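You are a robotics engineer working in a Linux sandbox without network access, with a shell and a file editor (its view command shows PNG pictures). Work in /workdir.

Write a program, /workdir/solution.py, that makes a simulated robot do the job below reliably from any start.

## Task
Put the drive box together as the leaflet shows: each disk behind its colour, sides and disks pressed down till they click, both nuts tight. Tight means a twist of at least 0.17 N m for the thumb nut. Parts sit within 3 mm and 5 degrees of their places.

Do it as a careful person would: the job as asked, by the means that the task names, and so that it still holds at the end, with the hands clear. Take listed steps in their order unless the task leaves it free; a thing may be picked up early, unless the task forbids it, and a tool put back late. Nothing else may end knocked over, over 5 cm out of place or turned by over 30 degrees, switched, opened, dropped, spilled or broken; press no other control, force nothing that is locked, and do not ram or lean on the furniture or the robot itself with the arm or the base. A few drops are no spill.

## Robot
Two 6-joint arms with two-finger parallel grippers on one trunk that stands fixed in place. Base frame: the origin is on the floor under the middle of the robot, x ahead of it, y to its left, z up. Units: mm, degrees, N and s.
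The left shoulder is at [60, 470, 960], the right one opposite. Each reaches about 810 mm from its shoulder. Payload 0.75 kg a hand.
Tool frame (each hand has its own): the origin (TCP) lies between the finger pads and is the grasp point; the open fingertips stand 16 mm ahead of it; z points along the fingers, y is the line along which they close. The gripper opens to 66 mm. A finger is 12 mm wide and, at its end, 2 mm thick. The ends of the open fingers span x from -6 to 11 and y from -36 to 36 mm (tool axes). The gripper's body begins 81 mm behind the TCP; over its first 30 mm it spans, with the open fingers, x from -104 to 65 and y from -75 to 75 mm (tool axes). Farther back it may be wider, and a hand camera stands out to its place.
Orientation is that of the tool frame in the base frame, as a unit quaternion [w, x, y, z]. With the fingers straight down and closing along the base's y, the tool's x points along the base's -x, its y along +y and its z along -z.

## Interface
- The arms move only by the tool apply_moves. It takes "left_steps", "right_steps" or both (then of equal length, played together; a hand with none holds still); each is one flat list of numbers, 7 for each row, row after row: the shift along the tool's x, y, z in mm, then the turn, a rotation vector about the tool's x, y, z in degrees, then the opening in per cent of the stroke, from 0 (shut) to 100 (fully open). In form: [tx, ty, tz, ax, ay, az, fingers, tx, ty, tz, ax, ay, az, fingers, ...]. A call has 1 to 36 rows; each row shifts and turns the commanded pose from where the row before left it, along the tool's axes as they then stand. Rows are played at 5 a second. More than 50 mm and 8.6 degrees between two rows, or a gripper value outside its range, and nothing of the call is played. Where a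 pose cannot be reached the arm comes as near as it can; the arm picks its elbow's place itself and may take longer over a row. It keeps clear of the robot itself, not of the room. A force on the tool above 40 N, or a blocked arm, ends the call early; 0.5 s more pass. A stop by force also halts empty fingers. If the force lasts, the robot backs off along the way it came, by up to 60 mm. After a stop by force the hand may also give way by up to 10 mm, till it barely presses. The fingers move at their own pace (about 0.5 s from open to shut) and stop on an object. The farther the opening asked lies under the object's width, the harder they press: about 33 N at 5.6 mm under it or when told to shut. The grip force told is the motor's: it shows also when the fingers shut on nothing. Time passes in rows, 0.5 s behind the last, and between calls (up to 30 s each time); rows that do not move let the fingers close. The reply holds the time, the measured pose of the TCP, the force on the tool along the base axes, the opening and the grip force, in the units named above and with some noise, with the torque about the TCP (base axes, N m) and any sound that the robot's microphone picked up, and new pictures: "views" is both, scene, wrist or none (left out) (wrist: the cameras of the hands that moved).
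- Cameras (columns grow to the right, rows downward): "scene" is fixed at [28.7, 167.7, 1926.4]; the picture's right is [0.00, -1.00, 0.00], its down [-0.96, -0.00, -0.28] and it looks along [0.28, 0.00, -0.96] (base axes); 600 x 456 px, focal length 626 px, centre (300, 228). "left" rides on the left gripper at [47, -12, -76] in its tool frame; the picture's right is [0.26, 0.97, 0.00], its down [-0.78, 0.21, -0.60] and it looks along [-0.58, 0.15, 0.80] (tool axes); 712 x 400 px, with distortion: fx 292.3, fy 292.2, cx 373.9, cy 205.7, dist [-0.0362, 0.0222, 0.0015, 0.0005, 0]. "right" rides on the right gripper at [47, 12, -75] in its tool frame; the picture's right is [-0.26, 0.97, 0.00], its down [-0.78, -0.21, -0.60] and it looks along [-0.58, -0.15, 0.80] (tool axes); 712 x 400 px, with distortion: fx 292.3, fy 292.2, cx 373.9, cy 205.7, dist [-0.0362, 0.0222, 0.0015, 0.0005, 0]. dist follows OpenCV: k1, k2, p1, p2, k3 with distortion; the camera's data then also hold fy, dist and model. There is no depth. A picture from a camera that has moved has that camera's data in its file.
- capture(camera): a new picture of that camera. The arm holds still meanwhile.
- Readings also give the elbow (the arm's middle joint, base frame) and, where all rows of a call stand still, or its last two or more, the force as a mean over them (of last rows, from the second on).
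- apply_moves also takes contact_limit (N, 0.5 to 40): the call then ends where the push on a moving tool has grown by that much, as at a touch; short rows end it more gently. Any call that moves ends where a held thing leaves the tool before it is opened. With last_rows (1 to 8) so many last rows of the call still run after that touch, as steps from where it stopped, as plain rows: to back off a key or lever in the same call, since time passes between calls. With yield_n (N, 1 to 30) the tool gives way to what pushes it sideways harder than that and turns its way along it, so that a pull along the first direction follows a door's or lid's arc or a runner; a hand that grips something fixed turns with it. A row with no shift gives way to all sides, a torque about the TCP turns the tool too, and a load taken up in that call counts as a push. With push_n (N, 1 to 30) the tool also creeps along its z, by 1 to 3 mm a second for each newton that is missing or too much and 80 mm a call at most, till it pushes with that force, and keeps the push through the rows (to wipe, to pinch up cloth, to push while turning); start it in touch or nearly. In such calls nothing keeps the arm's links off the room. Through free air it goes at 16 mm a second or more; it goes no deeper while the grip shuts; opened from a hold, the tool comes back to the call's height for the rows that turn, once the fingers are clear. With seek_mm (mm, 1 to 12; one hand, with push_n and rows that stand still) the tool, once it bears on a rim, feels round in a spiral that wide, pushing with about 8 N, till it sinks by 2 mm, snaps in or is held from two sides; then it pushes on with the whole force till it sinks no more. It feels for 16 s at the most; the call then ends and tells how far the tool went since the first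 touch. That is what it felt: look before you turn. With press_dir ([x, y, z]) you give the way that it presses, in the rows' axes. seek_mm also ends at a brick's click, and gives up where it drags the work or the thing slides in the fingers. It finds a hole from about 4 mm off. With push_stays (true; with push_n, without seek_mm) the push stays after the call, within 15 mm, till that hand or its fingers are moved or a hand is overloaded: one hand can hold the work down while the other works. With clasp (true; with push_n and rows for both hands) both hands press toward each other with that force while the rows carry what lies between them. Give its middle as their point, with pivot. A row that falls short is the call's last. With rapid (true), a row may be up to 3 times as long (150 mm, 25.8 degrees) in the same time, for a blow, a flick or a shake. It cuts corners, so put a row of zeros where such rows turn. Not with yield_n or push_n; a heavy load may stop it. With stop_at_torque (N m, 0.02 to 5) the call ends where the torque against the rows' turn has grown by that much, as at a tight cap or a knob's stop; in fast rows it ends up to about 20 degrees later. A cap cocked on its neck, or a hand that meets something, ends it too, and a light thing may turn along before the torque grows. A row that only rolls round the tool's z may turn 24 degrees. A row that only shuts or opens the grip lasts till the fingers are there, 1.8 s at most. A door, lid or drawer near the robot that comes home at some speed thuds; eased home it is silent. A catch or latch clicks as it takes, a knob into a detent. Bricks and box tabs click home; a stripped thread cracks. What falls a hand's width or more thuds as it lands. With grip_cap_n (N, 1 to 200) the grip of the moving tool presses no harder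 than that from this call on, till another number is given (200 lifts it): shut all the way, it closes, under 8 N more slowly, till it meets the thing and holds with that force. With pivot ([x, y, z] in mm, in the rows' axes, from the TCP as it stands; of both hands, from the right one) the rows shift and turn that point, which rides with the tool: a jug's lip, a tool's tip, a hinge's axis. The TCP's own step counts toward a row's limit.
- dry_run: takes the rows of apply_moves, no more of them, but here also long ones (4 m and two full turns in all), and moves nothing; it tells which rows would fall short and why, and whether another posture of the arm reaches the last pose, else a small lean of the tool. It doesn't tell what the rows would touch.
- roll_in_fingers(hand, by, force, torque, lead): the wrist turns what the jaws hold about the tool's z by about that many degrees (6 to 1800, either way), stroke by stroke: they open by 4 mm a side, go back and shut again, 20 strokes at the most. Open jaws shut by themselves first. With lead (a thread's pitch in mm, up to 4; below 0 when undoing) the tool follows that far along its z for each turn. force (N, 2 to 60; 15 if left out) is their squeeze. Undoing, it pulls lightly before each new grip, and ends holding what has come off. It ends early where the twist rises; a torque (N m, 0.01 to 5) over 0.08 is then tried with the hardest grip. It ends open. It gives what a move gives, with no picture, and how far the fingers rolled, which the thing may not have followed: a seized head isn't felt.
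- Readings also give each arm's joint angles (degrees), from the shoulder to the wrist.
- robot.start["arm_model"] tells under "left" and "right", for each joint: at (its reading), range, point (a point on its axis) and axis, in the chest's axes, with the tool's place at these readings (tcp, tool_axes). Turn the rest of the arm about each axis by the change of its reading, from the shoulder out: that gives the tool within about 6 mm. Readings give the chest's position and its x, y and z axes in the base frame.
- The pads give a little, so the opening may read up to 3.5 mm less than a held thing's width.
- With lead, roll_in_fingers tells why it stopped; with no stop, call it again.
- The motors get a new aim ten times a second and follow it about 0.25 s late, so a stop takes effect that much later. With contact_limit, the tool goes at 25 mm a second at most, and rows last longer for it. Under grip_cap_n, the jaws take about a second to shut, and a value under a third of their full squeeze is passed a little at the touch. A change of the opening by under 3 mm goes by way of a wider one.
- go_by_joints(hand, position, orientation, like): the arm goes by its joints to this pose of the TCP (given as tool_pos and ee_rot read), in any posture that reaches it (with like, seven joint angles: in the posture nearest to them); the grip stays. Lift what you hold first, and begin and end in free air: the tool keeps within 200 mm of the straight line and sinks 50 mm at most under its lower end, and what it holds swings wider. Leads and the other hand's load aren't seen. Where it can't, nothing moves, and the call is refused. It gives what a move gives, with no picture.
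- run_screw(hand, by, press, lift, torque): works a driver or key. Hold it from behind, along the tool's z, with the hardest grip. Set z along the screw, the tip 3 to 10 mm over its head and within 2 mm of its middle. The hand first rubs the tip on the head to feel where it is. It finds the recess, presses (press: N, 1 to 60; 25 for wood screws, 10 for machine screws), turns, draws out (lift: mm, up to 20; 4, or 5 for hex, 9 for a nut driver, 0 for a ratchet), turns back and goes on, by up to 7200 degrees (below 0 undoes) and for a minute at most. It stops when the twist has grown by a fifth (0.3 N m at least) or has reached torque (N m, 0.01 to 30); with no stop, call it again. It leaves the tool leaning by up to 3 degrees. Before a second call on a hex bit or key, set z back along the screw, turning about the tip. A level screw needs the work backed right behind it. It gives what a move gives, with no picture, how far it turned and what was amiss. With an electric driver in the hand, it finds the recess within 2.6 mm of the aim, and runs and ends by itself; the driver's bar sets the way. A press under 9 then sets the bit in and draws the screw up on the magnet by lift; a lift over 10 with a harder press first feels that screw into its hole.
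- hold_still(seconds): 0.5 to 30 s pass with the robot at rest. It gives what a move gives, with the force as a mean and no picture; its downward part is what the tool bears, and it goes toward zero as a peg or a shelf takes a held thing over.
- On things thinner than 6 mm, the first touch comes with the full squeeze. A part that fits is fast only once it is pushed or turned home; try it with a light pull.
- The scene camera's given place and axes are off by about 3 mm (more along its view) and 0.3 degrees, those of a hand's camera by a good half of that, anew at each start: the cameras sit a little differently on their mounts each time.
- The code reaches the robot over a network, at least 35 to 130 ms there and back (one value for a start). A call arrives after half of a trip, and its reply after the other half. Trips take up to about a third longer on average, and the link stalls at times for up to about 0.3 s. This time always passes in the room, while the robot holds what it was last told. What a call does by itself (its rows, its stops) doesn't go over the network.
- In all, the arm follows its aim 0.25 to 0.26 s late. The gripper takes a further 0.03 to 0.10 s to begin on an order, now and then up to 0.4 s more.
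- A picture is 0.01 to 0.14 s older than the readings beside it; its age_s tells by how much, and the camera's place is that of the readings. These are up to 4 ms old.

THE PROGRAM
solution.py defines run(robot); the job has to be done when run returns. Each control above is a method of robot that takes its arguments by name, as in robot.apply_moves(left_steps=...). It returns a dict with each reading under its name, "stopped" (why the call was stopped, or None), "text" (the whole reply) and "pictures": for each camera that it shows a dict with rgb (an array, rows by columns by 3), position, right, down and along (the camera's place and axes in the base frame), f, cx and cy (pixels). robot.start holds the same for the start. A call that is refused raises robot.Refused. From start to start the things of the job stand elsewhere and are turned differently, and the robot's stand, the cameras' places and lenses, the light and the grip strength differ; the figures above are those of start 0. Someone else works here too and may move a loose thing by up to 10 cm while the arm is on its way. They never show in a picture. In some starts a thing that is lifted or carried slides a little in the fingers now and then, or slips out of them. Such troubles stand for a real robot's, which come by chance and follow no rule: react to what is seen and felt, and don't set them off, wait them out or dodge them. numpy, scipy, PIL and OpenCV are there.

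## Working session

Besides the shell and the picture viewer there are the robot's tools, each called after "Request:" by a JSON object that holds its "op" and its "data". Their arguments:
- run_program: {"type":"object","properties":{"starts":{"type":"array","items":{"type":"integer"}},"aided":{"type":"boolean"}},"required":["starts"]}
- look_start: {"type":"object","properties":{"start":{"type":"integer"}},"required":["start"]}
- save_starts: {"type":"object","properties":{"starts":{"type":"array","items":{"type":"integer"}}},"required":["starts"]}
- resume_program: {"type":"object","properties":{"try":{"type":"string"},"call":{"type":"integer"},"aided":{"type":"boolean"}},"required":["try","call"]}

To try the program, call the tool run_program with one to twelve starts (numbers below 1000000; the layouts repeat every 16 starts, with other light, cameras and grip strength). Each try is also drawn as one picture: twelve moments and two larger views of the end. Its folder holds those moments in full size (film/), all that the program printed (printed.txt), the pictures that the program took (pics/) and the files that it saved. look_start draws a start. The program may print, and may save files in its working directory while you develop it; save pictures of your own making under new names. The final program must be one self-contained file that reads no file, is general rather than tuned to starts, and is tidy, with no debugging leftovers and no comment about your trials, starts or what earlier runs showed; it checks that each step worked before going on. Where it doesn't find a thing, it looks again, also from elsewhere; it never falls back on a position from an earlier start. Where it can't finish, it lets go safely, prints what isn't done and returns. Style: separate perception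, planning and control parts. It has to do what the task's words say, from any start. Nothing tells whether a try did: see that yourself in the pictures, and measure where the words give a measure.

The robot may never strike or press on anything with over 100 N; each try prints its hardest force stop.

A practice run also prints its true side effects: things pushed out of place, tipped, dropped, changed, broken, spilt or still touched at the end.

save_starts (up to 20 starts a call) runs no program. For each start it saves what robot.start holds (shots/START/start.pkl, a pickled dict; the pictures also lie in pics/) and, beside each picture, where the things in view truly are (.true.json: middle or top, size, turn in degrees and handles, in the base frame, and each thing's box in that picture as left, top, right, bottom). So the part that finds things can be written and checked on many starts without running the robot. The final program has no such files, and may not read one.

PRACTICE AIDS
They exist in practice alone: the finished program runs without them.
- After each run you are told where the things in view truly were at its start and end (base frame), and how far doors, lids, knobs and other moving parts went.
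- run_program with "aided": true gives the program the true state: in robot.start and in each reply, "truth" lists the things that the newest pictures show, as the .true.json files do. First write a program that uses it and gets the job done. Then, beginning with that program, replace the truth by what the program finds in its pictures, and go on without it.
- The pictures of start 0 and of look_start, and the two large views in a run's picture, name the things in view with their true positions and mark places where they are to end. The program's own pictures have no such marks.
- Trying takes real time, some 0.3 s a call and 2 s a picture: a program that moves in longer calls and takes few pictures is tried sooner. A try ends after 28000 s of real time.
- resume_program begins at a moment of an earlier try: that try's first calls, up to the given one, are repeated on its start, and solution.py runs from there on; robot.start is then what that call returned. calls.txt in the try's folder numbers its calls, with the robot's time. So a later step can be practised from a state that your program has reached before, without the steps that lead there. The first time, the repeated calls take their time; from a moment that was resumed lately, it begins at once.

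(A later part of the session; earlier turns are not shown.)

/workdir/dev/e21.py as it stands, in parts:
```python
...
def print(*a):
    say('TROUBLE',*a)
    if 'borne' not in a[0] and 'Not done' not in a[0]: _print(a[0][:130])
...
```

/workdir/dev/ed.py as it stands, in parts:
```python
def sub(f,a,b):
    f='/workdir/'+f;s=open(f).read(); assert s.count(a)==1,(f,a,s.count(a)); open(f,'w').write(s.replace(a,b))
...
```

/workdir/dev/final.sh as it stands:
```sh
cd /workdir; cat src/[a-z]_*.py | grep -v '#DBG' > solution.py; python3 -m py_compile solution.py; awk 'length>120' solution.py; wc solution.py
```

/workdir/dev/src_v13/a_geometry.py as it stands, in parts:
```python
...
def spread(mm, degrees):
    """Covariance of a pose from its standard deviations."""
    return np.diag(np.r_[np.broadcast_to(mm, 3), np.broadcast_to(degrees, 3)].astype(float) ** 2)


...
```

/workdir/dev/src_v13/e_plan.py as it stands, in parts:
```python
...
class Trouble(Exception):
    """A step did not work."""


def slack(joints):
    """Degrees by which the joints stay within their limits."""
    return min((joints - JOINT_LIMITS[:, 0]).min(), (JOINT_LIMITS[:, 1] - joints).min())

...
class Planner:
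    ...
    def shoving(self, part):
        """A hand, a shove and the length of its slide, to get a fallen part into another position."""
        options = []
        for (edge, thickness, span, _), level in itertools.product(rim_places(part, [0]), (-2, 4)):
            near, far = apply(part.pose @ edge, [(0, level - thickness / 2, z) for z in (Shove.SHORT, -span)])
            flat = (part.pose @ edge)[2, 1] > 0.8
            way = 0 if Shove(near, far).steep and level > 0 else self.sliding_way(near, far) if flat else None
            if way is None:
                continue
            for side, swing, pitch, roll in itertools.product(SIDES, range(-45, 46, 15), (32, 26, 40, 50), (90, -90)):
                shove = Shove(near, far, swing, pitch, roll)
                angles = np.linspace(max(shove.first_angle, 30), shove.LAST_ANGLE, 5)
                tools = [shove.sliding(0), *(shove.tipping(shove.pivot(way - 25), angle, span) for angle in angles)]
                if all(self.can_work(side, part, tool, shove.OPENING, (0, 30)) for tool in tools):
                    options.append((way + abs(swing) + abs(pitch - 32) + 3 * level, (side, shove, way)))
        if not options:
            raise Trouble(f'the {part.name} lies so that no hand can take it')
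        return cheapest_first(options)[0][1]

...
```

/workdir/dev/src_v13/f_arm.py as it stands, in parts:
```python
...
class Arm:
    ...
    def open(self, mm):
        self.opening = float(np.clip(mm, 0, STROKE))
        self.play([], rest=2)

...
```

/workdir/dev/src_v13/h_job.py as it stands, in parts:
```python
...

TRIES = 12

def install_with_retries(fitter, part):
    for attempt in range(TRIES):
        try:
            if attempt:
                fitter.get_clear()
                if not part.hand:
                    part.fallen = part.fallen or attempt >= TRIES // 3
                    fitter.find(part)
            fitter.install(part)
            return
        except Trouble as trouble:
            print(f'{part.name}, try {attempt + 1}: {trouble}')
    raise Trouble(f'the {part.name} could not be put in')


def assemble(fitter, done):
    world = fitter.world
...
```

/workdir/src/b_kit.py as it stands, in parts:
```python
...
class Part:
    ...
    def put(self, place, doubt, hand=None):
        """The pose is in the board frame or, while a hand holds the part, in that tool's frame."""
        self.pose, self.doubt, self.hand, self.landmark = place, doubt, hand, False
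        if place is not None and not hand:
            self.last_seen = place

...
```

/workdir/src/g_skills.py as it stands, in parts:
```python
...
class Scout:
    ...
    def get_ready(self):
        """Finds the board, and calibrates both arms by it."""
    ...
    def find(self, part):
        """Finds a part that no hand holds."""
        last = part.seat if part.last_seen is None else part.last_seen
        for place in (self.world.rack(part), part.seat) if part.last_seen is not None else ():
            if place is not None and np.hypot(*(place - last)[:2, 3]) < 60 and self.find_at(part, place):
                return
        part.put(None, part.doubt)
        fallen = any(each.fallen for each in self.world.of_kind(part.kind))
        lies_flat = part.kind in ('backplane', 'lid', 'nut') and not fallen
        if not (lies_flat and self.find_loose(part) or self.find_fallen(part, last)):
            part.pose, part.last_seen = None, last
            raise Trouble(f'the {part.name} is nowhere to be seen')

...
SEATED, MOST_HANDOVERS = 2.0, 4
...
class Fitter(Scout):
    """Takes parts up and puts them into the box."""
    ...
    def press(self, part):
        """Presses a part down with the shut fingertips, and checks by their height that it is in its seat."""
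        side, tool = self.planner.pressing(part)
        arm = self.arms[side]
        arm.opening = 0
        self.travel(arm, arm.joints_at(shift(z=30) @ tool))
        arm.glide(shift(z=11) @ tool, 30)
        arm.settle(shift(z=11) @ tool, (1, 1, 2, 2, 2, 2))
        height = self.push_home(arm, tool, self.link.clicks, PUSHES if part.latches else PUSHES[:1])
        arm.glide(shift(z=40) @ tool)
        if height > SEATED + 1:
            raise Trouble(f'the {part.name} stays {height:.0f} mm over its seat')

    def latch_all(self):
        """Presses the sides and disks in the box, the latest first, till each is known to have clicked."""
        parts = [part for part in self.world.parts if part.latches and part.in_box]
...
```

Request:
{"op": "run_program", "data": {"starts": [764,765,766,767,768,769,770,771,772,773,776,777]}}

```text
start 764: the program ran to its end; ended at 1338 s after 734 calls; force stops 0; side effects: none; picture: runs/054_start764/film.png
truly, at the start (base frame, mm): backplane board middle [300.0, 225.0, 764.0], turned -90.0 degrees; fan cassette middle [380.0, -61.0, 802.0], turned -90.0 degrees; dust filter middle [380.0, -1.0, 802.0], turned -90.0 degrees; controller card middle [380.0, 53.0, 802.0], turned -90.0 degrees; drive box lid middle [440.0, 558.0, 762.0], turned 16.0 degrees; front side panel middle [415.0, 427.0, 807.0], turned 0.0 degrees; rear side panel middle [415.0, 378.0, 807.0], turned 0.0 degrees; red disk drive middle [500.0, -19.0, 805.0], turned -90.0 degrees; yellow disk drive middle [500.0, 65.0, 805.0], turned -90.0 degrees; green disk drive middle [500.0, -61.0, 805.0], turned -90.0 degrees; blue disk drive middle [500.0, 23.0, 805.0], turned -90.0 degrees; thumb nut middle [290.0, 50.0, 760.0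], turned -90.0 degrees; thumb nut middle [290.0, -20.0, 760.0], turned -90.0 degrees; drive box base middle [420.0, 225.0, 821.0], turned -90.0 degrees; blue job board middle [405.0, 225.0, 762.0], turned -90.0 degrees; drive box leaflet middle [706.0, 224.0, 873.0], turned -89.0 degrees
truly, at the end (base frame, mm): fan cassette middle [420.0, 149.0, 824.0], turned -90.0 degrees; drive box lid middle [419.0, 224.0, 887.0], turned -90.0 degrees; front side panel middle [385.0, 225.0, 821.0], turned -90.0 degrees; rear side panel middle [455.0, 225.0, 821.0], turned -90.0 degrees; thumb nut middle [420.0, 325.0, 887.0], turned -102.0 degrees; thumb nut middle [420.0, 125.0, 887.0], turned -106.0 degrees; drive box base middle [420.0, 225.0, 821.0], turned -90.0 degrees; blue job board middle [405.0, 225.0, 762.0], turned -90.0 degrees
yellow disk, try 1: the left arm was stopped: stopped in row 9 (left hand): the held thing left the tool; the commanded pose is now the measured one
The left nut has borne a twist read as 0.28 N m.
The right nut has borne a twist read as 0.29 N m.
The drive box is put together.

start 765: the program ran to its end; ended at 1380 s after 750 calls; force stops 0; side effects: none; picture: runs/054_start765/film.png
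truly, at the start (base frame, mm): backplane board middle [350.0, 225.0, 764.0], turned -90.0 degrees; fan cassette middle [430.0, -61.0, 802.0], turned -90.0 degrees; dust filter middle [430.0, -1.0, 802.0], turned -90.0 degrees; controller card middle [430.0, 53.0, 802.0], turned -90.0 degrees; drive box lid middle [455.0, 590.0, 760.0], turned 56.0 degrees; front side panel middle [465.0, 427.0, 807.0], turned 0.0 degrees; rear side panel middle [465.0, 378.0, 807.0], turned 0.0 degrees; red disk drive middle [550.0, -19.0, 805.0], turned -90.0 degrees; green disk drive middle [550.0, -61.0, 805.0], turned -90.0 degrees; blue disk drive middle [550.0, 23.0, 805.0], turned -90.0 degrees; thumb nut middle [325.0, 66.0, 760.0], turned 6.0 degrees; thumb nut middle [340.0, -20.0, 760.0], turned -90.0 degrees; drive box base middle [470.0, 225.0, 821.0], turned -90.0 degrees; blue job board middle [455.0, 225.0, 762.0], turned -90.0 degrees; blue staff t-shirt middle [677.0, -265.0, 784.0], its own corners (two of the hem, then the upper outer ends) [[583.0, -273.0, 743.0], [687.0, -247.0, 742.0], [596.0, -394.0, 752.0], [608.0, -206.0, 741.0]], the middle of its top edge [787.0, -297.0, 745.0], 12% lying open; drive box leaflet middle [776.0, 236.0, 873.0], turned -88.0 degrees
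truly, at the end (base frame, mm): fan cassette middle [470.0, 149.0, 824.0], turned -90.0 degrees; drive box lid middle [470.0, 225.0, 887.0], turned -90.0 degrees; front side panel middle [434.0, 225.0, 821.0], turned -90.0 degrees; rear side panel middle [505.0, 225.0, 821.0], turned -90.0 degrees; thumb nut middle [469.0, 125.0, 887.0], turned -13.0 degrees; thumb nut middle [470.0, 325.0, 887.0], turned -77.0 degrees; drive box base middle [469.0, 225.0, 821.0], turned -90.0 degrees; blue job board middle [455.0, 225.0, 762.0], turned -90.0 degrees
The left nut has borne a twist read as 0.30 N m.
The right nut has borne a twist read as 0.29 N m.
The drive box is put together.

start 766: the program ran to its end; ended at 1512 s after 835 calls; force stops 0; side effects: none; picture: runs/054_start766/film.png
truly, at the start (base frame, mm): backplane board middle [350.0, 125.0, 764.0], turned -90.0 degrees; fan cassette middle [430.0, -161.0, 802.0], turned -90.0 degrees; dust filter middle [430.0, -101.0, 802.0], turned -90.0 degrees; controller card middle [430.0, -47.0, 802.0], turned -90.0 degrees; drive box lid middle [529.0, 469.0, 762.0], turned 156.0 degrees; front side panel middle [465.0, 327.0, 807.0], turned 0.0 degrees; rear side panel middle [465.0, 278.0, 807.0], turned 0.0 degrees; red disk drive middle [550.0, -119.0, 805.0], turned -90.0 degrees; yellow disk drive middle [550.0, -35.0, 805.0], turned -90.0 degrees; green disk drive middle [550.0, -161.0, 805.0], turned -90.0 degrees; blue disk drive middle [550.0, -77.0, 805.0], turned -90.0 degrees; thumb nut middle [340.0, -50.0, 760.0], turned -90.0 degrees; thumb nut middle [340.0, -120.0, 760.0], turned -90.0 degrees; drive box base middle [470.0, 125.0, 821.0], turned -90.0 degrees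; blue job board middle [455.0, 125.0, 762.0], turned -90.0 degrees
truly, at the end (base frame, mm): drive box lid middle [470.0, 124.0, 887.0], turned 90.0 degrees; front side panel middle [435.0, 124.0, 821.0], turned -90.0 degrees; thumb nut middle [469.0, 224.0, 887.0], turned -93.0 degrees; thumb nut middle [470.0, 24.0, 887.0], turned -132.0 degrees
The left nut has borne a twist read as 0.29 N m.
The right nut has borne a twist read as 0.33 N m.
The drive box is put together.

start 767: the program ran to its end; ended at 1509 s after 808 calls; force stops 0; side effects: none; picture: runs/054_start767/film.png
truly, at the start (base frame, mm): backplane board middle [350.0, 125.0, 764.0], turned -90.0 degrees; fan cassette middle [430.0, -161.0, 802.0], turned -90.0 degrees; dust filter middle [430.0, -101.0, 802.0], turned -90.0 degrees; controller card middle [430.0, -47.0, 802.0], turned -90.0 degrees; drive box lid middle [496.0, 500.0, 760.0], turned 73.0 degrees; front side panel middle [465.0, 327.0, 807.0], turned 0.0 degrees; rear side panel middle [465.0, 278.0, 807.0], turned 0.0 degrees; red disk drive middle [550.0, -119.0, 805.0], turned -90.0 degrees; yellow disk drive middle [550.0, -35.0, 805.0], turned -90.0 degrees; green disk drive middle [550.0, -161.0, 805.0], turned -90.0 degrees; blue disk drive middle [550.0, -77.0, 805.0], turned -90.0 degrees; thumb nut middle [340.0, -50.0, 760.0], turned -90.0 degrees; thumb nut middle [322.0, -101.0, 760.0], turned 148.0 degrees; drive box base middle [470.0, 125.0, 821.0], turned -90.0 degrees; blue job board middle [455.0, 125.0, 762.0], turned -90.0 degrees
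truly, at the end (base frame, mm): drive box lid middle [467.0, 124.0, 887.0], turned -90.0 degrees; front side panel middle [433.0, 124.0, 821.0], turned -90.0 degrees; thumb nut middle [468.0, 224.0, 887.0], turned -89.0 degrees
The left nut has borne a twist read as 0.28 N m.
The right nut has borne a twist read as 0.30 N m.
The drive box is put together.

start 768: the program ran to its end; ended at 1333 s after 722 calls; force stops 0; side effects: none; picture: runs/054_start768/film.png
truly, at the start (base frame, mm): backplane board middle [300.0, 225.0, 764.0], turned -90.0 degrees; fan cassette middle [380.0, -61.0, 802.0], turned -90.0 degrees; dust filter middle [380.0, -1.0, 802.0], turned -90.0 degrees; controller card middle [380.0, 53.0, 802.0], turned -90.0 degrees; drive box lid middle [415.0, 505.0, 762.0], turned 0.0 degrees; front side panel middle [415.0, 427.0, 807.0], turned 0.0 degrees; rear side panel middle [415.0, 378.0, 807.0], turned 0.0 degrees; red disk drive middle [500.0, -19.0, 805.0], turned -90.0 degrees; yellow disk drive middle [500.0, 65.0, 805.0], turned -90.0 degrees; green disk drive middle [500.0, -61.0, 805.0], turned -90.0 degrees; blue disk drive middle [500.0, 23.0, 805.0], turned -90.0 degrees; thumb nut middle [310.0, 68.0, 760.0], turned -86.0 degrees; thumb nut middle [290.0, -20.0, 760.0], turned -90.0 degrees; drive box base middle [420.0, 225.0, 821.0], turned -90.0 degrees; blue job board middle [405.0, 225.0, 762.0], turned -90.0 degrees; drive box leaflet middle [706.0, 116.0, 873.0], turned -85.0 degrees
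truly, at the end (base frame, mm): fan cassette middle [420.0, 149.0, 824.0], turned -90.0 degrees; drive box lid middle [420.0, 225.0, 887.0], turned -90.0 degrees; front side panel middle [384.0, 225.0, 821.0], turned -90.0 degrees; rear side panel middle [455.0, 225.0, 821.0], turned -90.0 degrees; thumb nut middle [420.0, 325.0, 887.0], turned -65.0 degrees; thumb nut middle [419.0, 125.0, 887.0], turned -108.0 degrees; drive box base middle [419.0, 225.0, 821.0], turned -90.0 degrees; blue job board middle [405.0, 225.0, 762.0], turned -90.0 degrees
The left nut has borne a twist read as 0.29 N m.
The right nut has borne a twist read as 0.29 N m.
The drive box is put together.

start 769: the program ran to its end; ended at 1377 s after 731 calls; force stops 0; side effects: none; picture: runs/054_start769/film.png
truly, at the start (base frame, mm): backplane board middle [300.0, 125.0, 764.0], turned -90.0 degrees; fan cassette middle [380.0, -161.0, 802.0], turned -90.0 degrees; dust filter middle [380.0, -101.0, 802.0], turned -90.0 degrees; controller card middle [380.0, -47.0, 802.0], turned -90.0 degrees; drive box lid middle [498.0, 421.0, 762.0], turned 14.0 degrees; front side panel middle [415.0, 327.0, 807.0], turned 0.0 degrees; rear side panel middle [415.0, 278.0, 807.0], turned 0.0 degrees; red disk drive middle [500.0, -119.0, 805.0], turned -90.0 degrees; yellow disk drive middle [500.0, -35.0, 805.0], turned -90.0 degrees; green disk drive middle [500.0, -161.0, 805.0], turned -90.0 degrees; blue disk drive middle [500.0, -77.0, 805.0], turned -90.0 degrees; thumb nut middle [290.0, -50.0, 760.0], turned -90.0 degrees; thumb nut middle [290.0, -120.0, 760.0], turned -90.0 degrees; drive box base middle [420.0, 125.0, 821.0], turned -90.0 degrees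; blue job board middle [405.0, 125.0, 762.0], turned -90.0 degrees; drive box leaflet middle [715.0, 106.0, 873.0], turned -100.0 degrees
truly, at the end (base frame, mm): fan cassette middle [418.0, 48.0, 824.0], turned -91.0 degrees; drive box lid middle [419.0, 124.0, 887.0], turned -91.0 degrees; front side panel middle [384.0, 125.0, 821.0], turned -91.0 degrees; rear side panel middle [454.0, 124.0, 821.0], turned -91.0 degrees; thumb nut middle [420.0, 224.0, 887.0], turned -97.0 degrees; thumb nut middle [417.0, 24.0, 887.0], turned -126.0 degrees; blue staff t-shirt middle [627.0, -365.0, 784.0], its own corners (two of the hem, then the upper outer ends) [[533.0, -373.0, 743.0], [637.0, -347.0, 742.0], [546.0, -494.0, 752.0], [558.0, -306.0, 741.0]], the middle of its top edge [737.0, -397.0, 745.0], 12% lying open
The left nut has borne a twist read as 0.28 N m.
The right nut has borne a twist read as 0.30 N m.
The drive box is put together.

start 770: the program ran to its end; ended at 1490 s after 787 calls; force stops 0; side effects: none; picture: runs/054_start770/film.png
truly, at the start (base frame, mm): backplane board middle [350.0, 125.0, 764.0], turned -90.0 degrees; fan cassette middle [430.0, -161.0, 802.0], turned -90.0 degrees; dust filter middle [430.0, -101.0, 802.0], turned -90.0 degrees; controller card middle [430.0, -47.0, 802.0], turned -90.0 degrees; drive box lid middle [524.0, 484.0, 761.0], turned -105.0 degrees; front side panel middle [465.0, 327.0, 807.0], turned 0.0 degrees; rear side panel middle [465.0, 278.0, 807.0], turned 0.0 degrees; red disk drive middle [550.0, -119.0, 805.0], turned -90.0 degrees; yellow disk drive middle [550.0, -35.0, 805.0], turned -90.0 degrees; green disk drive middle [550.0, -161.0, 805.0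], turned -90.0 degrees; blue disk drive middle [550.0, -77.0, 805.0], turned -90.0 degrees; thumb nut middle [332.0, -61.0, 760.0], turned -56.0 degrees; thumb nut middle [333.0, -133.0, 760.0], turned 150.0 degrees; drive box base middle [470.0, 125.0, 821.0], turned -90.0 degrees; blue job board middle [455.0, 125.0, 762.0], turned -90.0 degrees
truly, at the end (base frame, mm): fan cassette middle [467.0, 47.0, 824.0], turned -90.0 degrees; drive box lid middle [468.0, 124.0, 887.0], turned 90.0 degrees; front side panel middle [432.0, 123.0, 821.0], turned -91.0 degrees; thumb nut middle [466.0, 23.0, 887.0], turned -63.0 degrees; thumb nut middle [468.0, 223.0, 887.0], turned 143.0 degrees
The left nut has borne a twist read as 0.31 N m.
The right nut has borne a twist read as 0.31 N m.
The drive box is put together.

start 771: the program ran to its end; ended at 1537 s after 846 calls; force stops 0; side effects: none; picture: runs/054_start771/film.png
truly, at the start (base frame, mm): backplane board middle [350.0, 125.0, 764.0], turned -90.0 degrees; fan cassette middle [430.0, -161.0, 802.0], turned -90.0 degrees; dust filter middle [430.0, -101.0, 802.0], turned -90.0 degrees; controller card middle [430.0, -47.0, 802.0], turned -90.0 degrees; drive box lid middle [444.0, 458.0, 762.0], turned 30.0 degrees; front side panel middle [465.0, 327.0, 807.0], turned 0.0 degrees; rear side panel middle [465.0, 278.0, 807.0], turned 0.0 degrees; red disk drive middle [550.0, -119.0, 805.0], turned -90.0 degrees; yellow disk drive middle [550.0, -35.0, 805.0], turned -90.0 degrees; green disk drive middle [550.0, -161.0, 805.0], turned -90.0 degrees; blue disk drive middle [550.0, -77.0, 805.0], turned -90.0 degrees; thumb nut middle [340.0, -50.0, 760.0], turned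 -90.0 degrees; thumb nut middle [340.0, -120.0, 760.0], turned -90.0 degrees; drive box base middle [470.0, 125.0, 821.0], turned -90.0 degrees; blue job board middle [455.0, 125.0, 762.0], turned -90.0 degrees; drive box leaflet middle [743.0, 146.0, 873.0], turned -92.0 degrees
truly, at the end (base frame, mm): fan cassette middle [469.0, 47.0, 824.0], turned -90.0 degrees; drive box lid middle [469.0, 124.0, 887.0], turned -90.0 degrees; front side panel middle [433.0, 124.0, 821.0], turned -90.0 degrees; rear side panel middle [503.0, 124.0, 821.0], turned -90.0 degrees; thumb nut middle [468.0, 224.0, 887.0], turned -107.0 degrees; thumb nut middle [468.0, 24.0, 887.0], turned -123.0 degrees
The left nut has borne a twist read as 0.30 N m.
The right nut has borne a twist read as 0.32 N m.
The drive box is put together.

start 772: the program ran to its end; ended at 1509 s after 841 calls; force stops 0; side effects: none; picture: runs/054_start772/film.png
truly, at the start (base frame, mm): backplane board middle [350.0, 125.0, 764.0], turned -90.0 degrees; fan cassette middle [430.0, -161.0, 802.0], turned -90.0 degrees; dust filter middle [430.0, -101.0, 802.0], turned -90.0 degrees; controller card middle [430.0, -47.0, 802.0], turned -90.0 degrees; drive box lid middle [455.0, 495.0, 760.0], turned -77.0 degrees; front side panel middle [465.0, 327.0, 807.0], turned 0.0 degrees; rear side panel middle [465.0, 278.0, 807.0], turned 0.0 degrees; red disk drive middle [550.0, -119.0, 805.0], turned -90.0 degrees; yellow disk drive middle [550.0, -35.0, 805.0], turned -90.0 degrees; green disk drive middle [550.0, -161.0, 805.0], turned -90.0 degrees; blue disk drive middle [550.0, -77.0, 805.0], turned -90.0 degrees; thumb nut middle [340.0, -50.0, 760.0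], turned -90.0 degrees; thumb nut middle [340.0, -120.0, 760.0], turned -90.0 degrees; drive box base middle [470.0, 125.0, 821.0], turned -90.0 degrees; blue job board middle [455.0, 125.0, 762.0], turned -90.0 degrees
truly, at the end (base frame, mm): fan cassette middle [471.0, 48.0, 824.0], turned -89.0 degrees; drive box lid middle [470.0, 124.0, 887.0], turned -89.0 degrees; front side panel middle [434.0, 123.0, 821.0], turned -89.0 degrees; rear side panel middle [505.0, 124.0, 821.0], turned -89.0 degrees; thumb nut middle [468.0, 224.0, 887.0], turned -92.0 degrees; thumb nut middle [471.0, 24.0, 887.0], turned -119.0 degrees
The left nut has borne a twist read as 0.29 N m.
The right nut has borne a twist read as 0.30 N m.
The drive box is put together.

start 773: the program ran to its end; ended at 1630 s after 938 calls; force stops 0; side effects: none; picture: runs/054_start773/film.png
truly, at the start (base frame, mm): backplane board middle [400.0, 125.0, 764.0], turned -90.0 degrees; fan cassette middle [480.0, -161.0, 802.0], turned -90.0 degrees; dust filter middle [480.0, -101.0, 802.0], turned -90.0 degrees; controller card middle [480.0, -47.0, 802.0], turned -90.0 degrees; drive box lid middle [536.0, 484.0, 761.0], turned 57.0 degrees; front side panel middle [515.0, 327.0, 807.0], turned 0.0 degrees; rear side panel middle [515.0, 278.0, 807.0], turned 0.0 degrees; red disk drive middle [600.0, -119.0, 805.0], turned -90.0 degrees; yellow disk drive middle [600.0, -35.0, 805.0], turned -90.0 degrees; green disk drive middle [600.0, -161.0, 805.0], turned -90.0 degrees; blue disk drive middle [600.0, -77.0, 805.0], turned -90.0 degrees; thumb nut middle [390.0, -50.0, 760.0], turned -90.0 degrees; thumb nut middle [406.0, -117.0, 760.0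], turned -175.0 degrees; drive box base middle [520.0, 125.0, 821.0], turned -90.0 degrees; blue job board middle [505.0, 125.0, 762.0], turned -90.0 degrees
truly, at the end (base frame, mm): fan cassette middle [519.0, 48.0, 824.0], turned -90.0 degrees; drive box lid middle [519.0, 123.0, 887.0], turned -90.0 degrees; front side panel middle [484.0, 123.0, 821.0], turned -90.0 degrees; rear side panel middle [554.0, 123.0, 821.0], turned -90.0 degrees; thumb nut middle [519.0, 223.0, 887.0], turned -90.0 degrees; thumb nut middle [519.0, 23.0, 887.0], turned 124.0 degrees
The left nut has borne a twist read as 0.29 N m.
The right nut has borne a twist read as 0.30 N m.
The drive box is put together.

start 776: the program ran to its end; ended at 3082 s after 1485 calls; force stops 0; side effects: store disk2 on the floor; picture: runs/054_start776/film.png
truly, at the start (base frame, mm): backplane board middle [400.0, 175.0, 764.0], turned -90.0 degrees; fan cassette middle [480.0, -111.0, 802.0], turned -90.0 degrees; dust filter middle [480.0, -51.0, 802.0], turned -90.0 degrees; controller card middle [480.0, 3.0, 802.0], turned -90.0 degrees; drive box lid middle [522.0, 543.0, 760.0], turned -75.0 degrees; front side panel middle [515.0, 377.0, 807.0], turned 0.0 degrees; rear side panel middle [515.0, 328.0, 807.0], turned 0.0 degrees; red disk drive middle [600.0, -69.0, 805.0], turned -90.0 degrees; yellow disk drive middle [600.0, 15.0, 805.0], turned -90.0 degrees; green disk drive middle [600.0, -111.0, 805.0], turned -90.0 degrees; blue disk drive middle [600.0, -27.0, 805.0], turned -90.0 degrees; thumb nut middle [390.0, 0.0, 760.0], turned -90.0 degrees; thumb nut middle [383.0, -84.0, 760.0], turned 17.0 degrees; drive box base middle [520.0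, 175.0, 821.0], turned -90.0 degrees; blue job board middle [505.0, 175.0, 762.0], turned -90.0 degrees; drive box leaflet middle [814.0, 156.0, 873.0], turned -82.0 degrees
truly, at the end (base frame, mm): fan cassette middle [521.0, 98.0, 824.0], turned -89.0 degrees; drive box lid middle [520.0, 173.0, 887.0], turned -89.0 degrees; front side panel middle [484.0, 173.0, 821.0], turned -89.0 degrees; rear side panel middle [554.0, 174.0, 821.0], turned -89.0 degrees; thumb nut middle [518.0, 274.0, 887.0], turned -91.0 degrees; thumb nut middle [520.0, 74.0, 887.0], turned -15.0 degrees
backplane, try 1: the left arm was stopped: stopped in row 7 (left hand): the held thing left the tool; the commanded pose is now the measured one
rear panel, try 1: the left arm was stopped: stopped in row 1 (left hand): the held thing left the tool; the commanded pose is now the measured one
green disk, try 1: the right arm was stopped: stopped in row 18 (right hand): the held thing left the tool; the commanded pose is now the measured one
green disk, try 2: the green disk is nowhere to be seen
green disk, try 3: the green disk is nowhere to be seen
green disk, try 4: the green disk lies so that no hand can take it
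green disk, try 5: the green disk is nowhere to be seen
A click was not heard, though all sides and disks have been pressed down.
The left nut has borne a twist read as 0.29 N m.
The right nut has borne a twist read as 0.29 N m.
The drive box is put together.

start 777: the program ran to its end; ended at 1372 s after 733 calls; force stops 0; side effects: none; picture: runs/054_start777/film.png
truly, at the start (base frame, mm): backplane board middle [350.0, 175.0, 764.0], turned -90.0 degrees; fan cassette middle [430.0, -111.0, 802.0], turned -90.0 degrees; dust filter middle [430.0, -51.0, 802.0], turned -90.0 degrees; controller card middle [430.0, 3.0, 802.0], turned -90.0 degrees; drive box lid middle [434.0, 545.0, 759.0], turned -20.0 degrees; front side panel middle [465.0, 377.0, 807.0], turned 0.0 degrees; rear side panel middle [465.0, 328.0, 807.0], turned 0.0 degrees; red disk drive middle [550.0, -69.0, 805.0], turned -90.0 degrees; yellow disk drive middle [550.0, 15.0, 805.0], turned -90.0 degrees; green disk drive middle [550.0, -111.0, 805.0], turned -90.0 degrees; blue disk drive middle [550.0, -27.0, 805.0], turned -90.0 degrees; thumb nut middle [340.0, 0.0, 760.0], turned -90.0 degrees; thumb nut middle [354.0, -66.0, 760.0], turned 29.0 degrees; drive box base middle [470.0, 175.0, 821.0], turned -90.0 degrees; blue job board middle [455.0, 175.0, 762.0], turned -90.0 degrees; drive box leaflet middle [747.0, 146.0, 873.0], turned -91.0 degrees
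truly, at the end (base frame, mm): fan cassette middle [470.0, 99.0, 824.0], turned -90.0 degrees; drive box lid middle [471.0, 175.0, 887.0], turned -90.0 degrees; front side panel middle [435.0, 175.0, 821.0], turned -90.0 degrees; rear side panel middle [505.0, 175.0, 821.0], turned -90.0 degrees; thumb nut middle [470.0, 275.0, 887.0], turned -85.0 degrees; thumb nut middle [470.0, 75.0, 887.0], turned -12.0 degrees
backplane, try 1: the left arm was stopped: stopped in row 8 (left hand): the held thing left the tool; the commanded pose is now the measured one
The left nut has borne a twist read as 0.29 N m.
The right nut has borne a twist read as 0.30 N m.
The drive box is put together.
```

```bash
cd /workdir; grep -n "left the tool" runs/054_start776/calls.txt | cut -c1-160; n=$(grep -n "left the tool" runs/054_start776/calls.txt | tail -1 | cut -d: -f1); sed -n "$((n-6)),$((n+8))p" runs/054_start776/calls.txt | cut -c1-170; head -3 runs/054_start776/calls.txt | cut -c1-200; ls runs/054_start776/pics | wc -l;  ls runs/054_start776/film
```

```text
1 0.4 s capture
2 1.6 s go_by_joints
3 2.4 s go_by_joints
780
00_0s.png
01_45s.png
02_109s.png
03_224s.png
04_373s.png
05_587s.png
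06_994s.png
07_1300s.png
08_1619s.png
09_2027s.png
10_2627s.png
11_3082s.pngsed: invalid option -- '6'
Usage: sed [OPTION]... {script-only-if-no-other-script} [input-file]...

  -n, --quiet, --silent
                 suppress automatic printing of pattern space
      --debug
                 annotate program execution
  -e script, --expression=script
                 add the script to the commands to be executed
  -f script-file, --file=script-file
                 add the contents of script-file to the commands to be executed
  --follow-symlinks
                 follow symlinks when processing in place
  -i[SUFFIX], --in-place[=SUFFIX]
                 edit files in place (makes backup if SUFFIX supplied)
  -l N, --line-length=N
                 specify the desired line-wrap length for the 'l' command
  --posix
                 disable all GNU extensions.
  -E, -r, --regexp-extended
                 use extended regular expressions in the script
                 (for portability use POSIX -E).
  -s, --separate
                 consider files as separate rather than as a single,
                 continuous long stream.
      --sandbox
                 operate in sandbox mode (disable e/r/w commands).
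  -u, --unbuffered
                 load minimal amounts of data from the input files and flush
                 the output buffers more often
  -z, --null-data
                 separate lines by NUL characters
      --help     display this help and exit
      --version  output version information and exit

If no -e, --expression, -f, or --file option is given, then the first
non-option argument is taken as the sed script to interpret.  All
remaining arguments are names of input files; if no input files are
specified, then the standard input is read.

GNU sed home page: <https://www.gnu.org/software/sed/>.
General help using GNU software: <https://www.gnu.org/gethelp/>.
```

View /workdir/runs/054_start776/film.png

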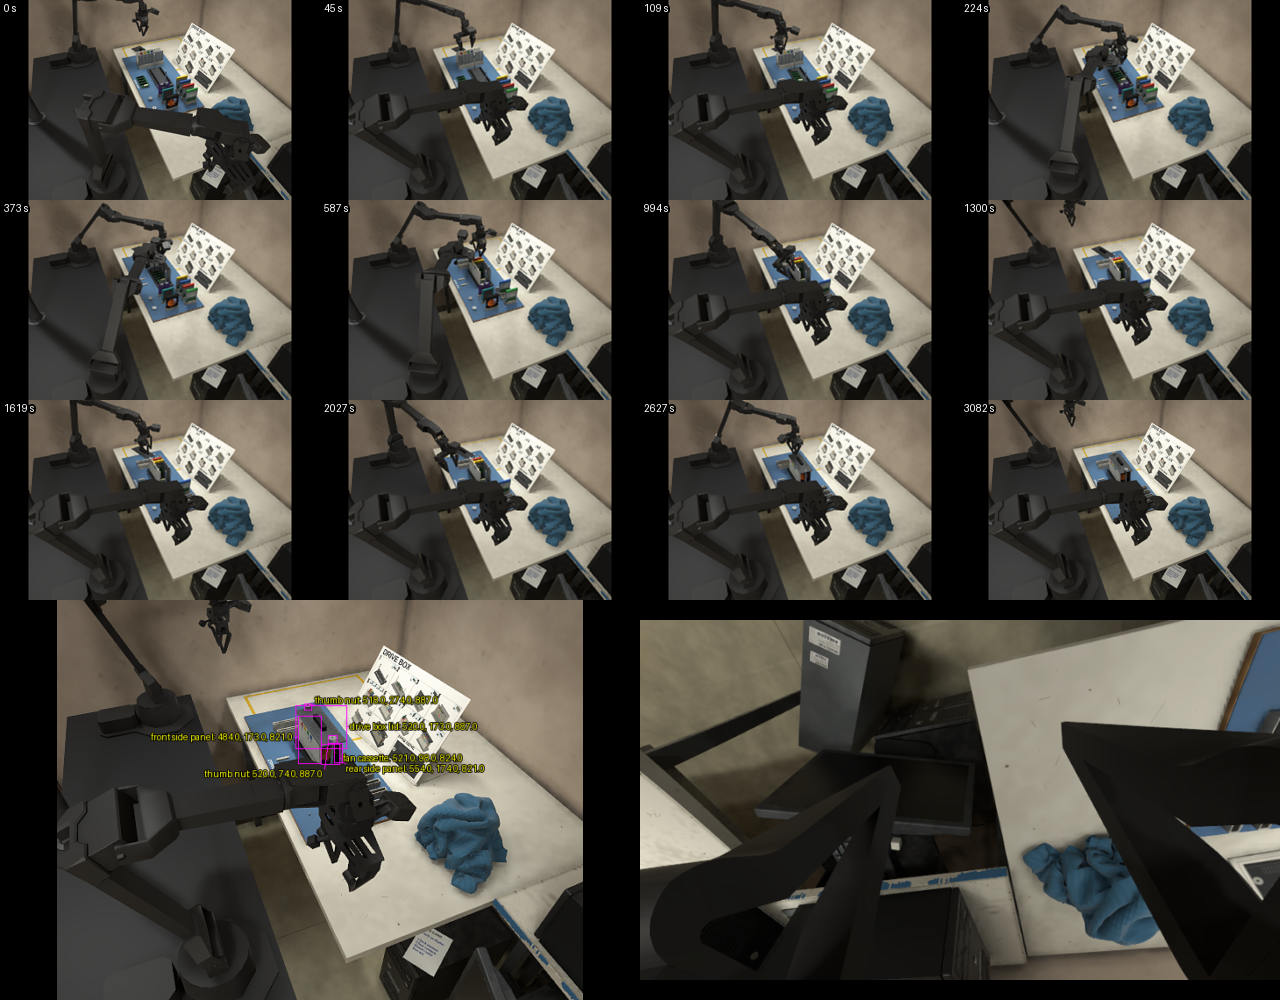

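```bash
cd /workdir; cat > dev/t57.py <<'EOF'
import re,glob,numpy as np
for f in sorted(glob.glob('/workdir/runs/0[345]*_*/trace.txt')):
    T=open(f).read();cps=[(int(a),b) for a,b in re.findall(r'\[(\d+)\] CHECKPOINT (.*?) in ',T)];out={}
    for m in re.finditer(r'\[(\d+)\]  mv (\w) tip \[(.*?)\] w ([\d.-]+) F \[(.*?)\]',T):
        x,y,z=map(float,m[3].split())
        if float(m[4])<.4 and abs(x)<45 and abs(y)<90:
            n=next((b for a,b in cps if a>=int(m[1])),'?');out[n]=min(out.get(n,(999,)),(z,round(x),round(y),int(m[5].split()[2])))
    if out: print(f.split('/')[-2],out)
EOF
python3 dev/t57.py | cut -c1-260 | tail -42; grep -c . runs/054_start776/calls.txt; awk '$2>1700 && $2<2200' runs/054_start776/calls.txt | awk '{printf "%s:%s:%s ",$1,int($2),substr($4,1,1)}' | cut -c1-3000
```

```text
036_start560 {'filter': (122.0, 0, 78, 10), 'fan': (121.8, 0, -76, 13)}
036_start561 {'yellow disk': (122.6, 0, 28, 12), 'filter': (121.8, 0, 78, 7), 'fan': (121.8, 0, -77, 6)}
036_start562 {'filter': (121.9, 1, 78, 11), 'fan': (122.8, 1, -77, 6)}
036_start568 {'yellow disk': (122.9, 0, 28, 7)}
036_start569 {'yellow disk': (122.6, -1, 28, 11)}
036_start571 {'controller': (118.0, -1, -46, -1), 'fan': (121.7, 0, -76, 8)}
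036_start579 {'controller': (121.3, -1, -48, 13), 'fan': (122.0, -1, -74, 4)}
036_start582 {'yellow disk': (122.8, 1, 29, 10), 'fan': (121.7, -1, -75, 9)}
042_start617 {'yellow disk': (122.7, 0, 29, 11), 'fan': (121.7, -2, -76, 8)}
042_start618 {'controller': (121.5, 0, -48, 2), 'fan': (122.6, -1, -75, 9)}
042_start620 {'filter': (121.7, -1, 78, 10), 'fan': (121.7, 0, -76, 12)}
042_start621 {'red disk': (122.8, 1, 54, 9), 'fan': (121.6, -1, -77, 11)}
042_start622 {'yellow disk': (123.2, 0, 28, 5), 'controller': (121.6, 1, -48, 12), 'fan': (123.0, -1, -76, 10)}
042_start625 {'yellow disk': (122.6, 0, 28, 12), 'fan': (121.4, 0, -75, 10)}
042_start629 {'filter': (122.1, -1, 78, 10), 'fan': (123.7, -1, -76, 11)}
045_start701 {'red disk': (122.5, 0, 54, 11), 'filter': (122.3, 0, 2, 29), 'fan': (121.6, 0, -76, 12)}
045_start708 {'controller': (121.4, 0, -47, 8), 'fan': (122.5, 0, -76, 13)}
045_start711 {'controller': (121.3, 0, -48, 13), 'fan': (122.0, 0, -75, 12)}
046_start405 {'controller': (123.2, -1, -48, 13), 'filter': (122.0, 0, 78, 10), 'fan': (123.7, -2, -75, 6)}
046_start708 {'controller': (121.4, -1, -47, 6), 'filter': (121.9, 0, 78, 13), 'fan': (122.7, 0, -75, 13)}
046_start711 {'controller': (121.4, 0, -48, 9), 'filter': (121.6, 0, 78, 13), 'fan': (122.0, -1, -75, 14)}
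046_start713 {'yellow disk': (122.6, 1, 28, 13), 'filter': (121.6, 0, 78, 14), 'fan': (121.5, 0, -75, 12)}
046_start715 {'yellow disk': (123.0, 0, 28, 11), 'filter': (122.0, 0, 78, 9), 'fan': (121.9, -1, -76, 13)}
046_start717 {'blue disk': (122.7, 0, -24, 9), 'filter': (122.5, 0, -24, 33), 'fan': (121.5, 0, -75, 8)}
046_start720 {'fan': (121.8, 0, -75, 12)}
046_start721 {'fan': (121.3, 0, -76, 14)}
046_start722 {'backplane': (106.9, -4, 0, -4), 'controller': (121.7, 0, -48, 13), 'fan': (122.8, -1, -76, 9)}
046_start725 {'filter': (122.0, 0, 77, 7), 'fan': (123.6, 0, -76, 14)}
046_start728 {'yellow disk': (122.6, 0, 29, 11), 'controller': (121.5, 0, -48, 8), 'filter': (121.7, -1, 78, 8), 'fan': (122.4, -2, -75, 7)}
051_start711 {'controller': (121.6, 0, -48, 14), 'fan': (122.1, -1, -76, 13)}
051_start720 {'fan': (121.6, 0, -75, 11)}
051_start725 {'front panel': (202.9, -36, 16, -5), 'controller': (123.0, 0, -49, 11), 'filter': (122.1, -1, 79, 8), 'fan': (123.7, -1, -76, 8)}
051_start728 {'yellow disk': (123.0, 0, 28, 4), 'controller': (121.4, 0, -48, 14), 'filter': (121.9, -1, 79, 7), 'fan': (122.6, -1, -75, 7)}
051_start741 {'controller': (117.2, -2, -44, 6), 'filter': (122.1, 1, 78, 6), 'fan': (123.5, 0, -76, 8)}
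051_start745 {'yellow disk': (122.6, 0, 28, 11), 'fan': (121.6, -1, -76, 3)}
053_start761 {'yellow disk': (122.7, -1, 28, 12)}
1485
767:1706:a 768:1707:g 769:1711:a 770:1712:g 771:1712:c 772:1714:a 773:1714:c 774:1716:a 775:1716:c 776:1720:a 777:1721:g 778:1721:c 779:1723:a 780:1723:c 781:1725:a 782:1725:c 783:1731:a 784:1733:a 785:1734:g 786:1734:c 787:1736:a 788:1736:c 789:1738:a 790:1738:c 791:1742:a 792:1743:g 793:1749:a 794:1749:g 795:1749:c 796:1752:a 797:1752:c 798:1754:a 799:1754:c 800:1789:a 801:1790:g 802:1794:a 803:1794:g 804:1794:c 805:1796:a 806:1797:c 807:1799:a 808:1799:c 809:1803:a 810:1804:g 811:1804:c 812:1806:a 813:1806:c 814:1808:a 815:1808:c 816:1816:a 817:1817:g 818:1817:c 819:1819:a 820:1819:c 821:1821:a 822:1821:c 823:1826:a 824:1827:g 825:1832:a 826:1832:g 827:1833:c 828:1835:a 829:1835:c 830:1837:a 831:1837:c 832:1872:a 833:1872:g 834:1875:a 835:1876:g 836:1876:c 837:1878:a 838:1878:c 839:1880:a 840:1880:c 841:1885:a 842:1886:g 843:1886:c 844:1888:a 845:1888:c 846:1890:a 847:1890:c 848:1899:a 849:1899:a 850:1900:g 851:1900:c 852:1902:a 853:1902:c 854:1904:a 855:1904:c 856:1909:a 857:1910:g 858:1916:a 859:1916:g 860:1916:c 861:1919:a 862:1919:c 863:1921:a 864:1921:c 865:1954:a 866:1955:g 867:1955:c 868:1957:a 869:1957:c 870:1959:a 871:1959:c 872:1964:a 873:1964:g 874:1964:c 875:1966:a 876:1966:c 877:1968:a 878:1968:c 879:1976:a 880:1977:g 881:1977:c 882:1979:a 883:1979:c 884:1981:a 885:1981:c 886:1986:a 887:1986:g 888:1991:a 889:1992:g 890:1992:c 891:1994:a 892:1994:c 893:1996:a 894:1996:c 895:2027:a 896:2028:a 897:2030:a 898:2031:g 899:2031:c 900:2034:a 901:2035:g 902:2037:a 903:2038:a 904:2040:a 905:2041:a 906:2043:a 907:2044:a 908:2046:a 909:2048:a 910:2049:a 911:2050:g 912:2052:a 913:2053:a 914:2055:a 915:2057:a 916:2058:a 917:2060:a 918:2061:a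 919:2063:a 920:2065:a 921:2065:g 922:2067:a 923:2069:a 924:2070:a 925:2072:a 926:2073:a 927:2075:a 928:2077:a 929:2078:a 930:2080:a 931:2081:g 932:2082:a 933:2084:a 934:2086:a 935:2087:a 936:2089:a 937:2090:a 938:2092:a 939:2093:a 940:2096:a 941:2096:g 942:2098:a 943:2099:a 944:2101:a 945:2102:a 946:2104:a 947:2106:a 948:2107:a 949:2109:a 950:2110:a 951:2112:a 952:2112:c 953:2119:a 954:2120:g 955:2120:c 956:2122:a 957:2124:a 958:2125:a 959:2128:a 960:2131:a 961:2135:a 962:2136:g 963:2140:a 964:2140:c 965:2141:c 966:2143:a 967:2145:a 968:2146:a 969:2148:a 970:2153:a 971:2153:g 972:2155:a 973:2156:g 974:2162:a 975:2163:g 976:2163:c 977:2163:c 978:2166:a 979:2167:a 980:2168:a 981:2170:a 982:2172:a 983:2175:a 984:2176:g 985:2177:a 986:2178:g 987:2178:c 988:2178:c 989:2181:a 990:2182:a 991:2183:a 992:2185:a 993:2190:a 994:2191:g 995:2195:a 996:2195:c 997:2195:c 998:2197:a 999:2197:c 1000:2197:c 1001:2199:a 
```

```bash
cd /workdir; python3 - <<'EOF'
exec(open('/workdir/dev/ed.py').read())
sub('src/e_plan.py', '''    """A step did not work."""
''', '''    """A step did not work."""


class DeadEnd(Trouble):
    """A step did not work, and will hardly work if it is repeated."""
''')
sub('src/e_plan.py', "raise Trouble(f'the {part.name} lies so", "raise DeadEnd(f'the {part.name} lies so")
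sub('src/g_skills.py', "raise Trouble(f'the {part.name} is nowhere", "raise DeadEnd(f'the {part.name} is nowhere")
sub('src/g_skills.py', '''checks by their height that it is in its seat."""
''', '''checks by their height that it is in its seat.
        They may slide past the thin controller."""
''')
sub('src/g_skills.py', """mm over its seat')
""", """mm over its seat')
        if height < -SEATED - 1 and part.fallen and part.name != 'controller':
            raise DeadEnd(f'the seat of the {part.name} is empty')
""")
sub('src/h_job.py', "TRIES = 12", "TRIES, MOST_DEAD_ENDS = 12, 3")
sub('src/h_job.py', "    for attempt in range(TRIES):\n", "    dead_ends = 0\n    for attempt in range(TRIES):\n")
sub('src/h_job.py', """try {attempt + 1}: {trouble}')
""", """try {attempt + 1}: {trouble}')
            dead_ends += isinstance(trouble, DeadEnd)
        if dead_ends == MOST_DEAD_ENDS:
            break
""")
EOF
cat > dev/e22.py <<'EOF'

_ph=Fitter.push_home
def ph(c,*a):
    h=_ph(c,*a);print('height',round(h,1));return h
Fitter.push_home=ph
Fitter.find=lambda c,p:None
def assemble(c,done):
    c.get_ready()
    for p in (c.world.parts[9],c.world.parts[5]):
        p.fallen=True;p.put(p.seat,spread(1,1))
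        try: install_with_retries(c,p)
        except Trouble as e:
            if p.latches: raise
EOF
sh dev/mk.sh e22
```

```text
(no output)
```

Request:
{"op": "run_program", "data": {"starts": [776], "aided": true}}

```text
start 776: the program ran to its end; ended at 151 s after 93 calls; force stops 0; side effects: none; picture: runs/055_start776/film.png
truly, at the start (base frame, mm): backplane board middle [400.0, 175.0, 764.0], turned -90.0 degrees; fan cassette middle [480.0, -111.0, 802.0], turned -90.0 degrees; dust filter middle [480.0, -51.0, 802.0], turned -90.0 degrees; controller card middle [480.0, 3.0, 802.0], turned -90.0 degrees; drive box lid middle [522.0, 543.0, 760.0], turned -75.0 degrees; front side panel middle [515.0, 377.0, 807.0], turned 0.0 degrees; rear side panel middle [515.0, 328.0, 807.0], turned 0.0 degrees; red disk drive middle [600.0, -69.0, 805.0], turned -90.0 degrees; yellow disk drive middle [600.0, 15.0, 805.0], turned -90.0 degrees; green disk drive middle [600.0, -111.0, 805.0], turned -90.0 degrees; blue disk drive middle [600.0, -27.0, 805.0], turned -90.0 degrees; thumb nut middle [390.0, 0.0, 760.0], turned -90.0 degrees; thumb nut middle [383.0, -84.0, 760.0], turned 17.0 degrees; drive box base middle [520.0, 175.0, 821.0], turned -90.0 degrees; blue job board middle [505.0, 175.0, 762.0], turned -90.0 degrees; drive box leaflet middle [814.0, 156.0, 873.0], turned -82.0 degrees
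truly, at the end (base frame, mm): backplane board middle [400.0, 175.0, 764.0], turned -90.0 degrees; fan cassette middle [480.0, -111.0, 802.0], turned -90.0 degrees; dust filter middle [480.0, -51.0, 802.0], turned -90.0 degrees; controller card middle [480.0, 3.0, 802.0], turned -90.0 degrees; drive box lid middle [522.0, 543.0, 760.0], turned -75.0 degrees; front side panel middle [515.0, 377.0, 807.0], turned 0.0 degrees; rear side panel middle [515.0, 328.0, 807.0], turned 0.0 degrees; red disk drive middle [600.0, -69.0, 805.0], turned -90.0 degrees; yellow disk drive middle [600.0, 15.0, 805.0], turned -90.0 degrees; green disk drive middle [600.0, -111.0, 805.0], turned -90.0 degrees; blue disk drive middle [600.0, -27.0, 805.0], turned -90.0 degrees; thumb nut middle [390.0, 0.0, 760.0], turned -90.0 degrees; thumb nut middle [383.0, -84.0, 760.0], turned 17.0 degrees
height -8.1
fan, try 1: the seat of the fan is empty
height -6.4
fan, try 2: the seat of the fan is empty
height -9.2
fan, try 3: the seat of the fan is empty
height -38.5
disk, try 1: the seat of the disk is empty
height -38.0
disk, try 2: the seat of the disk is empty
height -37.6
disk, try 3: the seat of the disk is empty
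Stopped: the disk could not be put in.
Not done: backplane, rear panel, front panel, disk, disk, disk, disk, controller, filter, fan, lid, left nut, right nut
```

```bash
cd /workdir; sh dev/final.sh; cp solution.py dev/final_v14.py; rm -rf dev/src_v14; cp -r src dev/src_v14; diff dev/final_v13.py dev/final_v14.py
```

```text
  2575  15588 131800 solution.py
1228a1229,1232
> class DeadEnd(Trouble):
>     """A step did not work, and will hardly work if it is repeated."""
> 
> 
1632c1636
<             raise Trouble(f'the {part.name} lies so that no hand can take it')
---
>             raise DeadEnd(f'the {part.name} lies so that no hand can take it')
2039c2043
<             raise Trouble(f'the {part.name} is nowhere to be seen')
---
>             raise DeadEnd(f'the {part.name} is nowhere to be seen')
2411c2415,2416
<         """Presses a part down with the shut fingertips, and checks by their height that it is in its seat."""
---
>         """Presses a part down with the shut fingertips, and checks by their height that it is in its seat.
>         They may slide past the thin controller."""
2421a2427,2428
>         if height < -SEATED - 1 and part.fallen and part.name != 'controller':
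>             raise DeadEnd(f'the seat of the {part.name} is empty')
2510c2517
< TRIES = 12
---
> TRIES, MOST_DEAD_ENDS = 12, 3
2513a2521
>     dead_ends = 0
2524a2533,2535
>             dead_ends += isinstance(trouble, DeadEnd)
>         if dead_ends == MOST_DEAD_ENDS:
>             break
```

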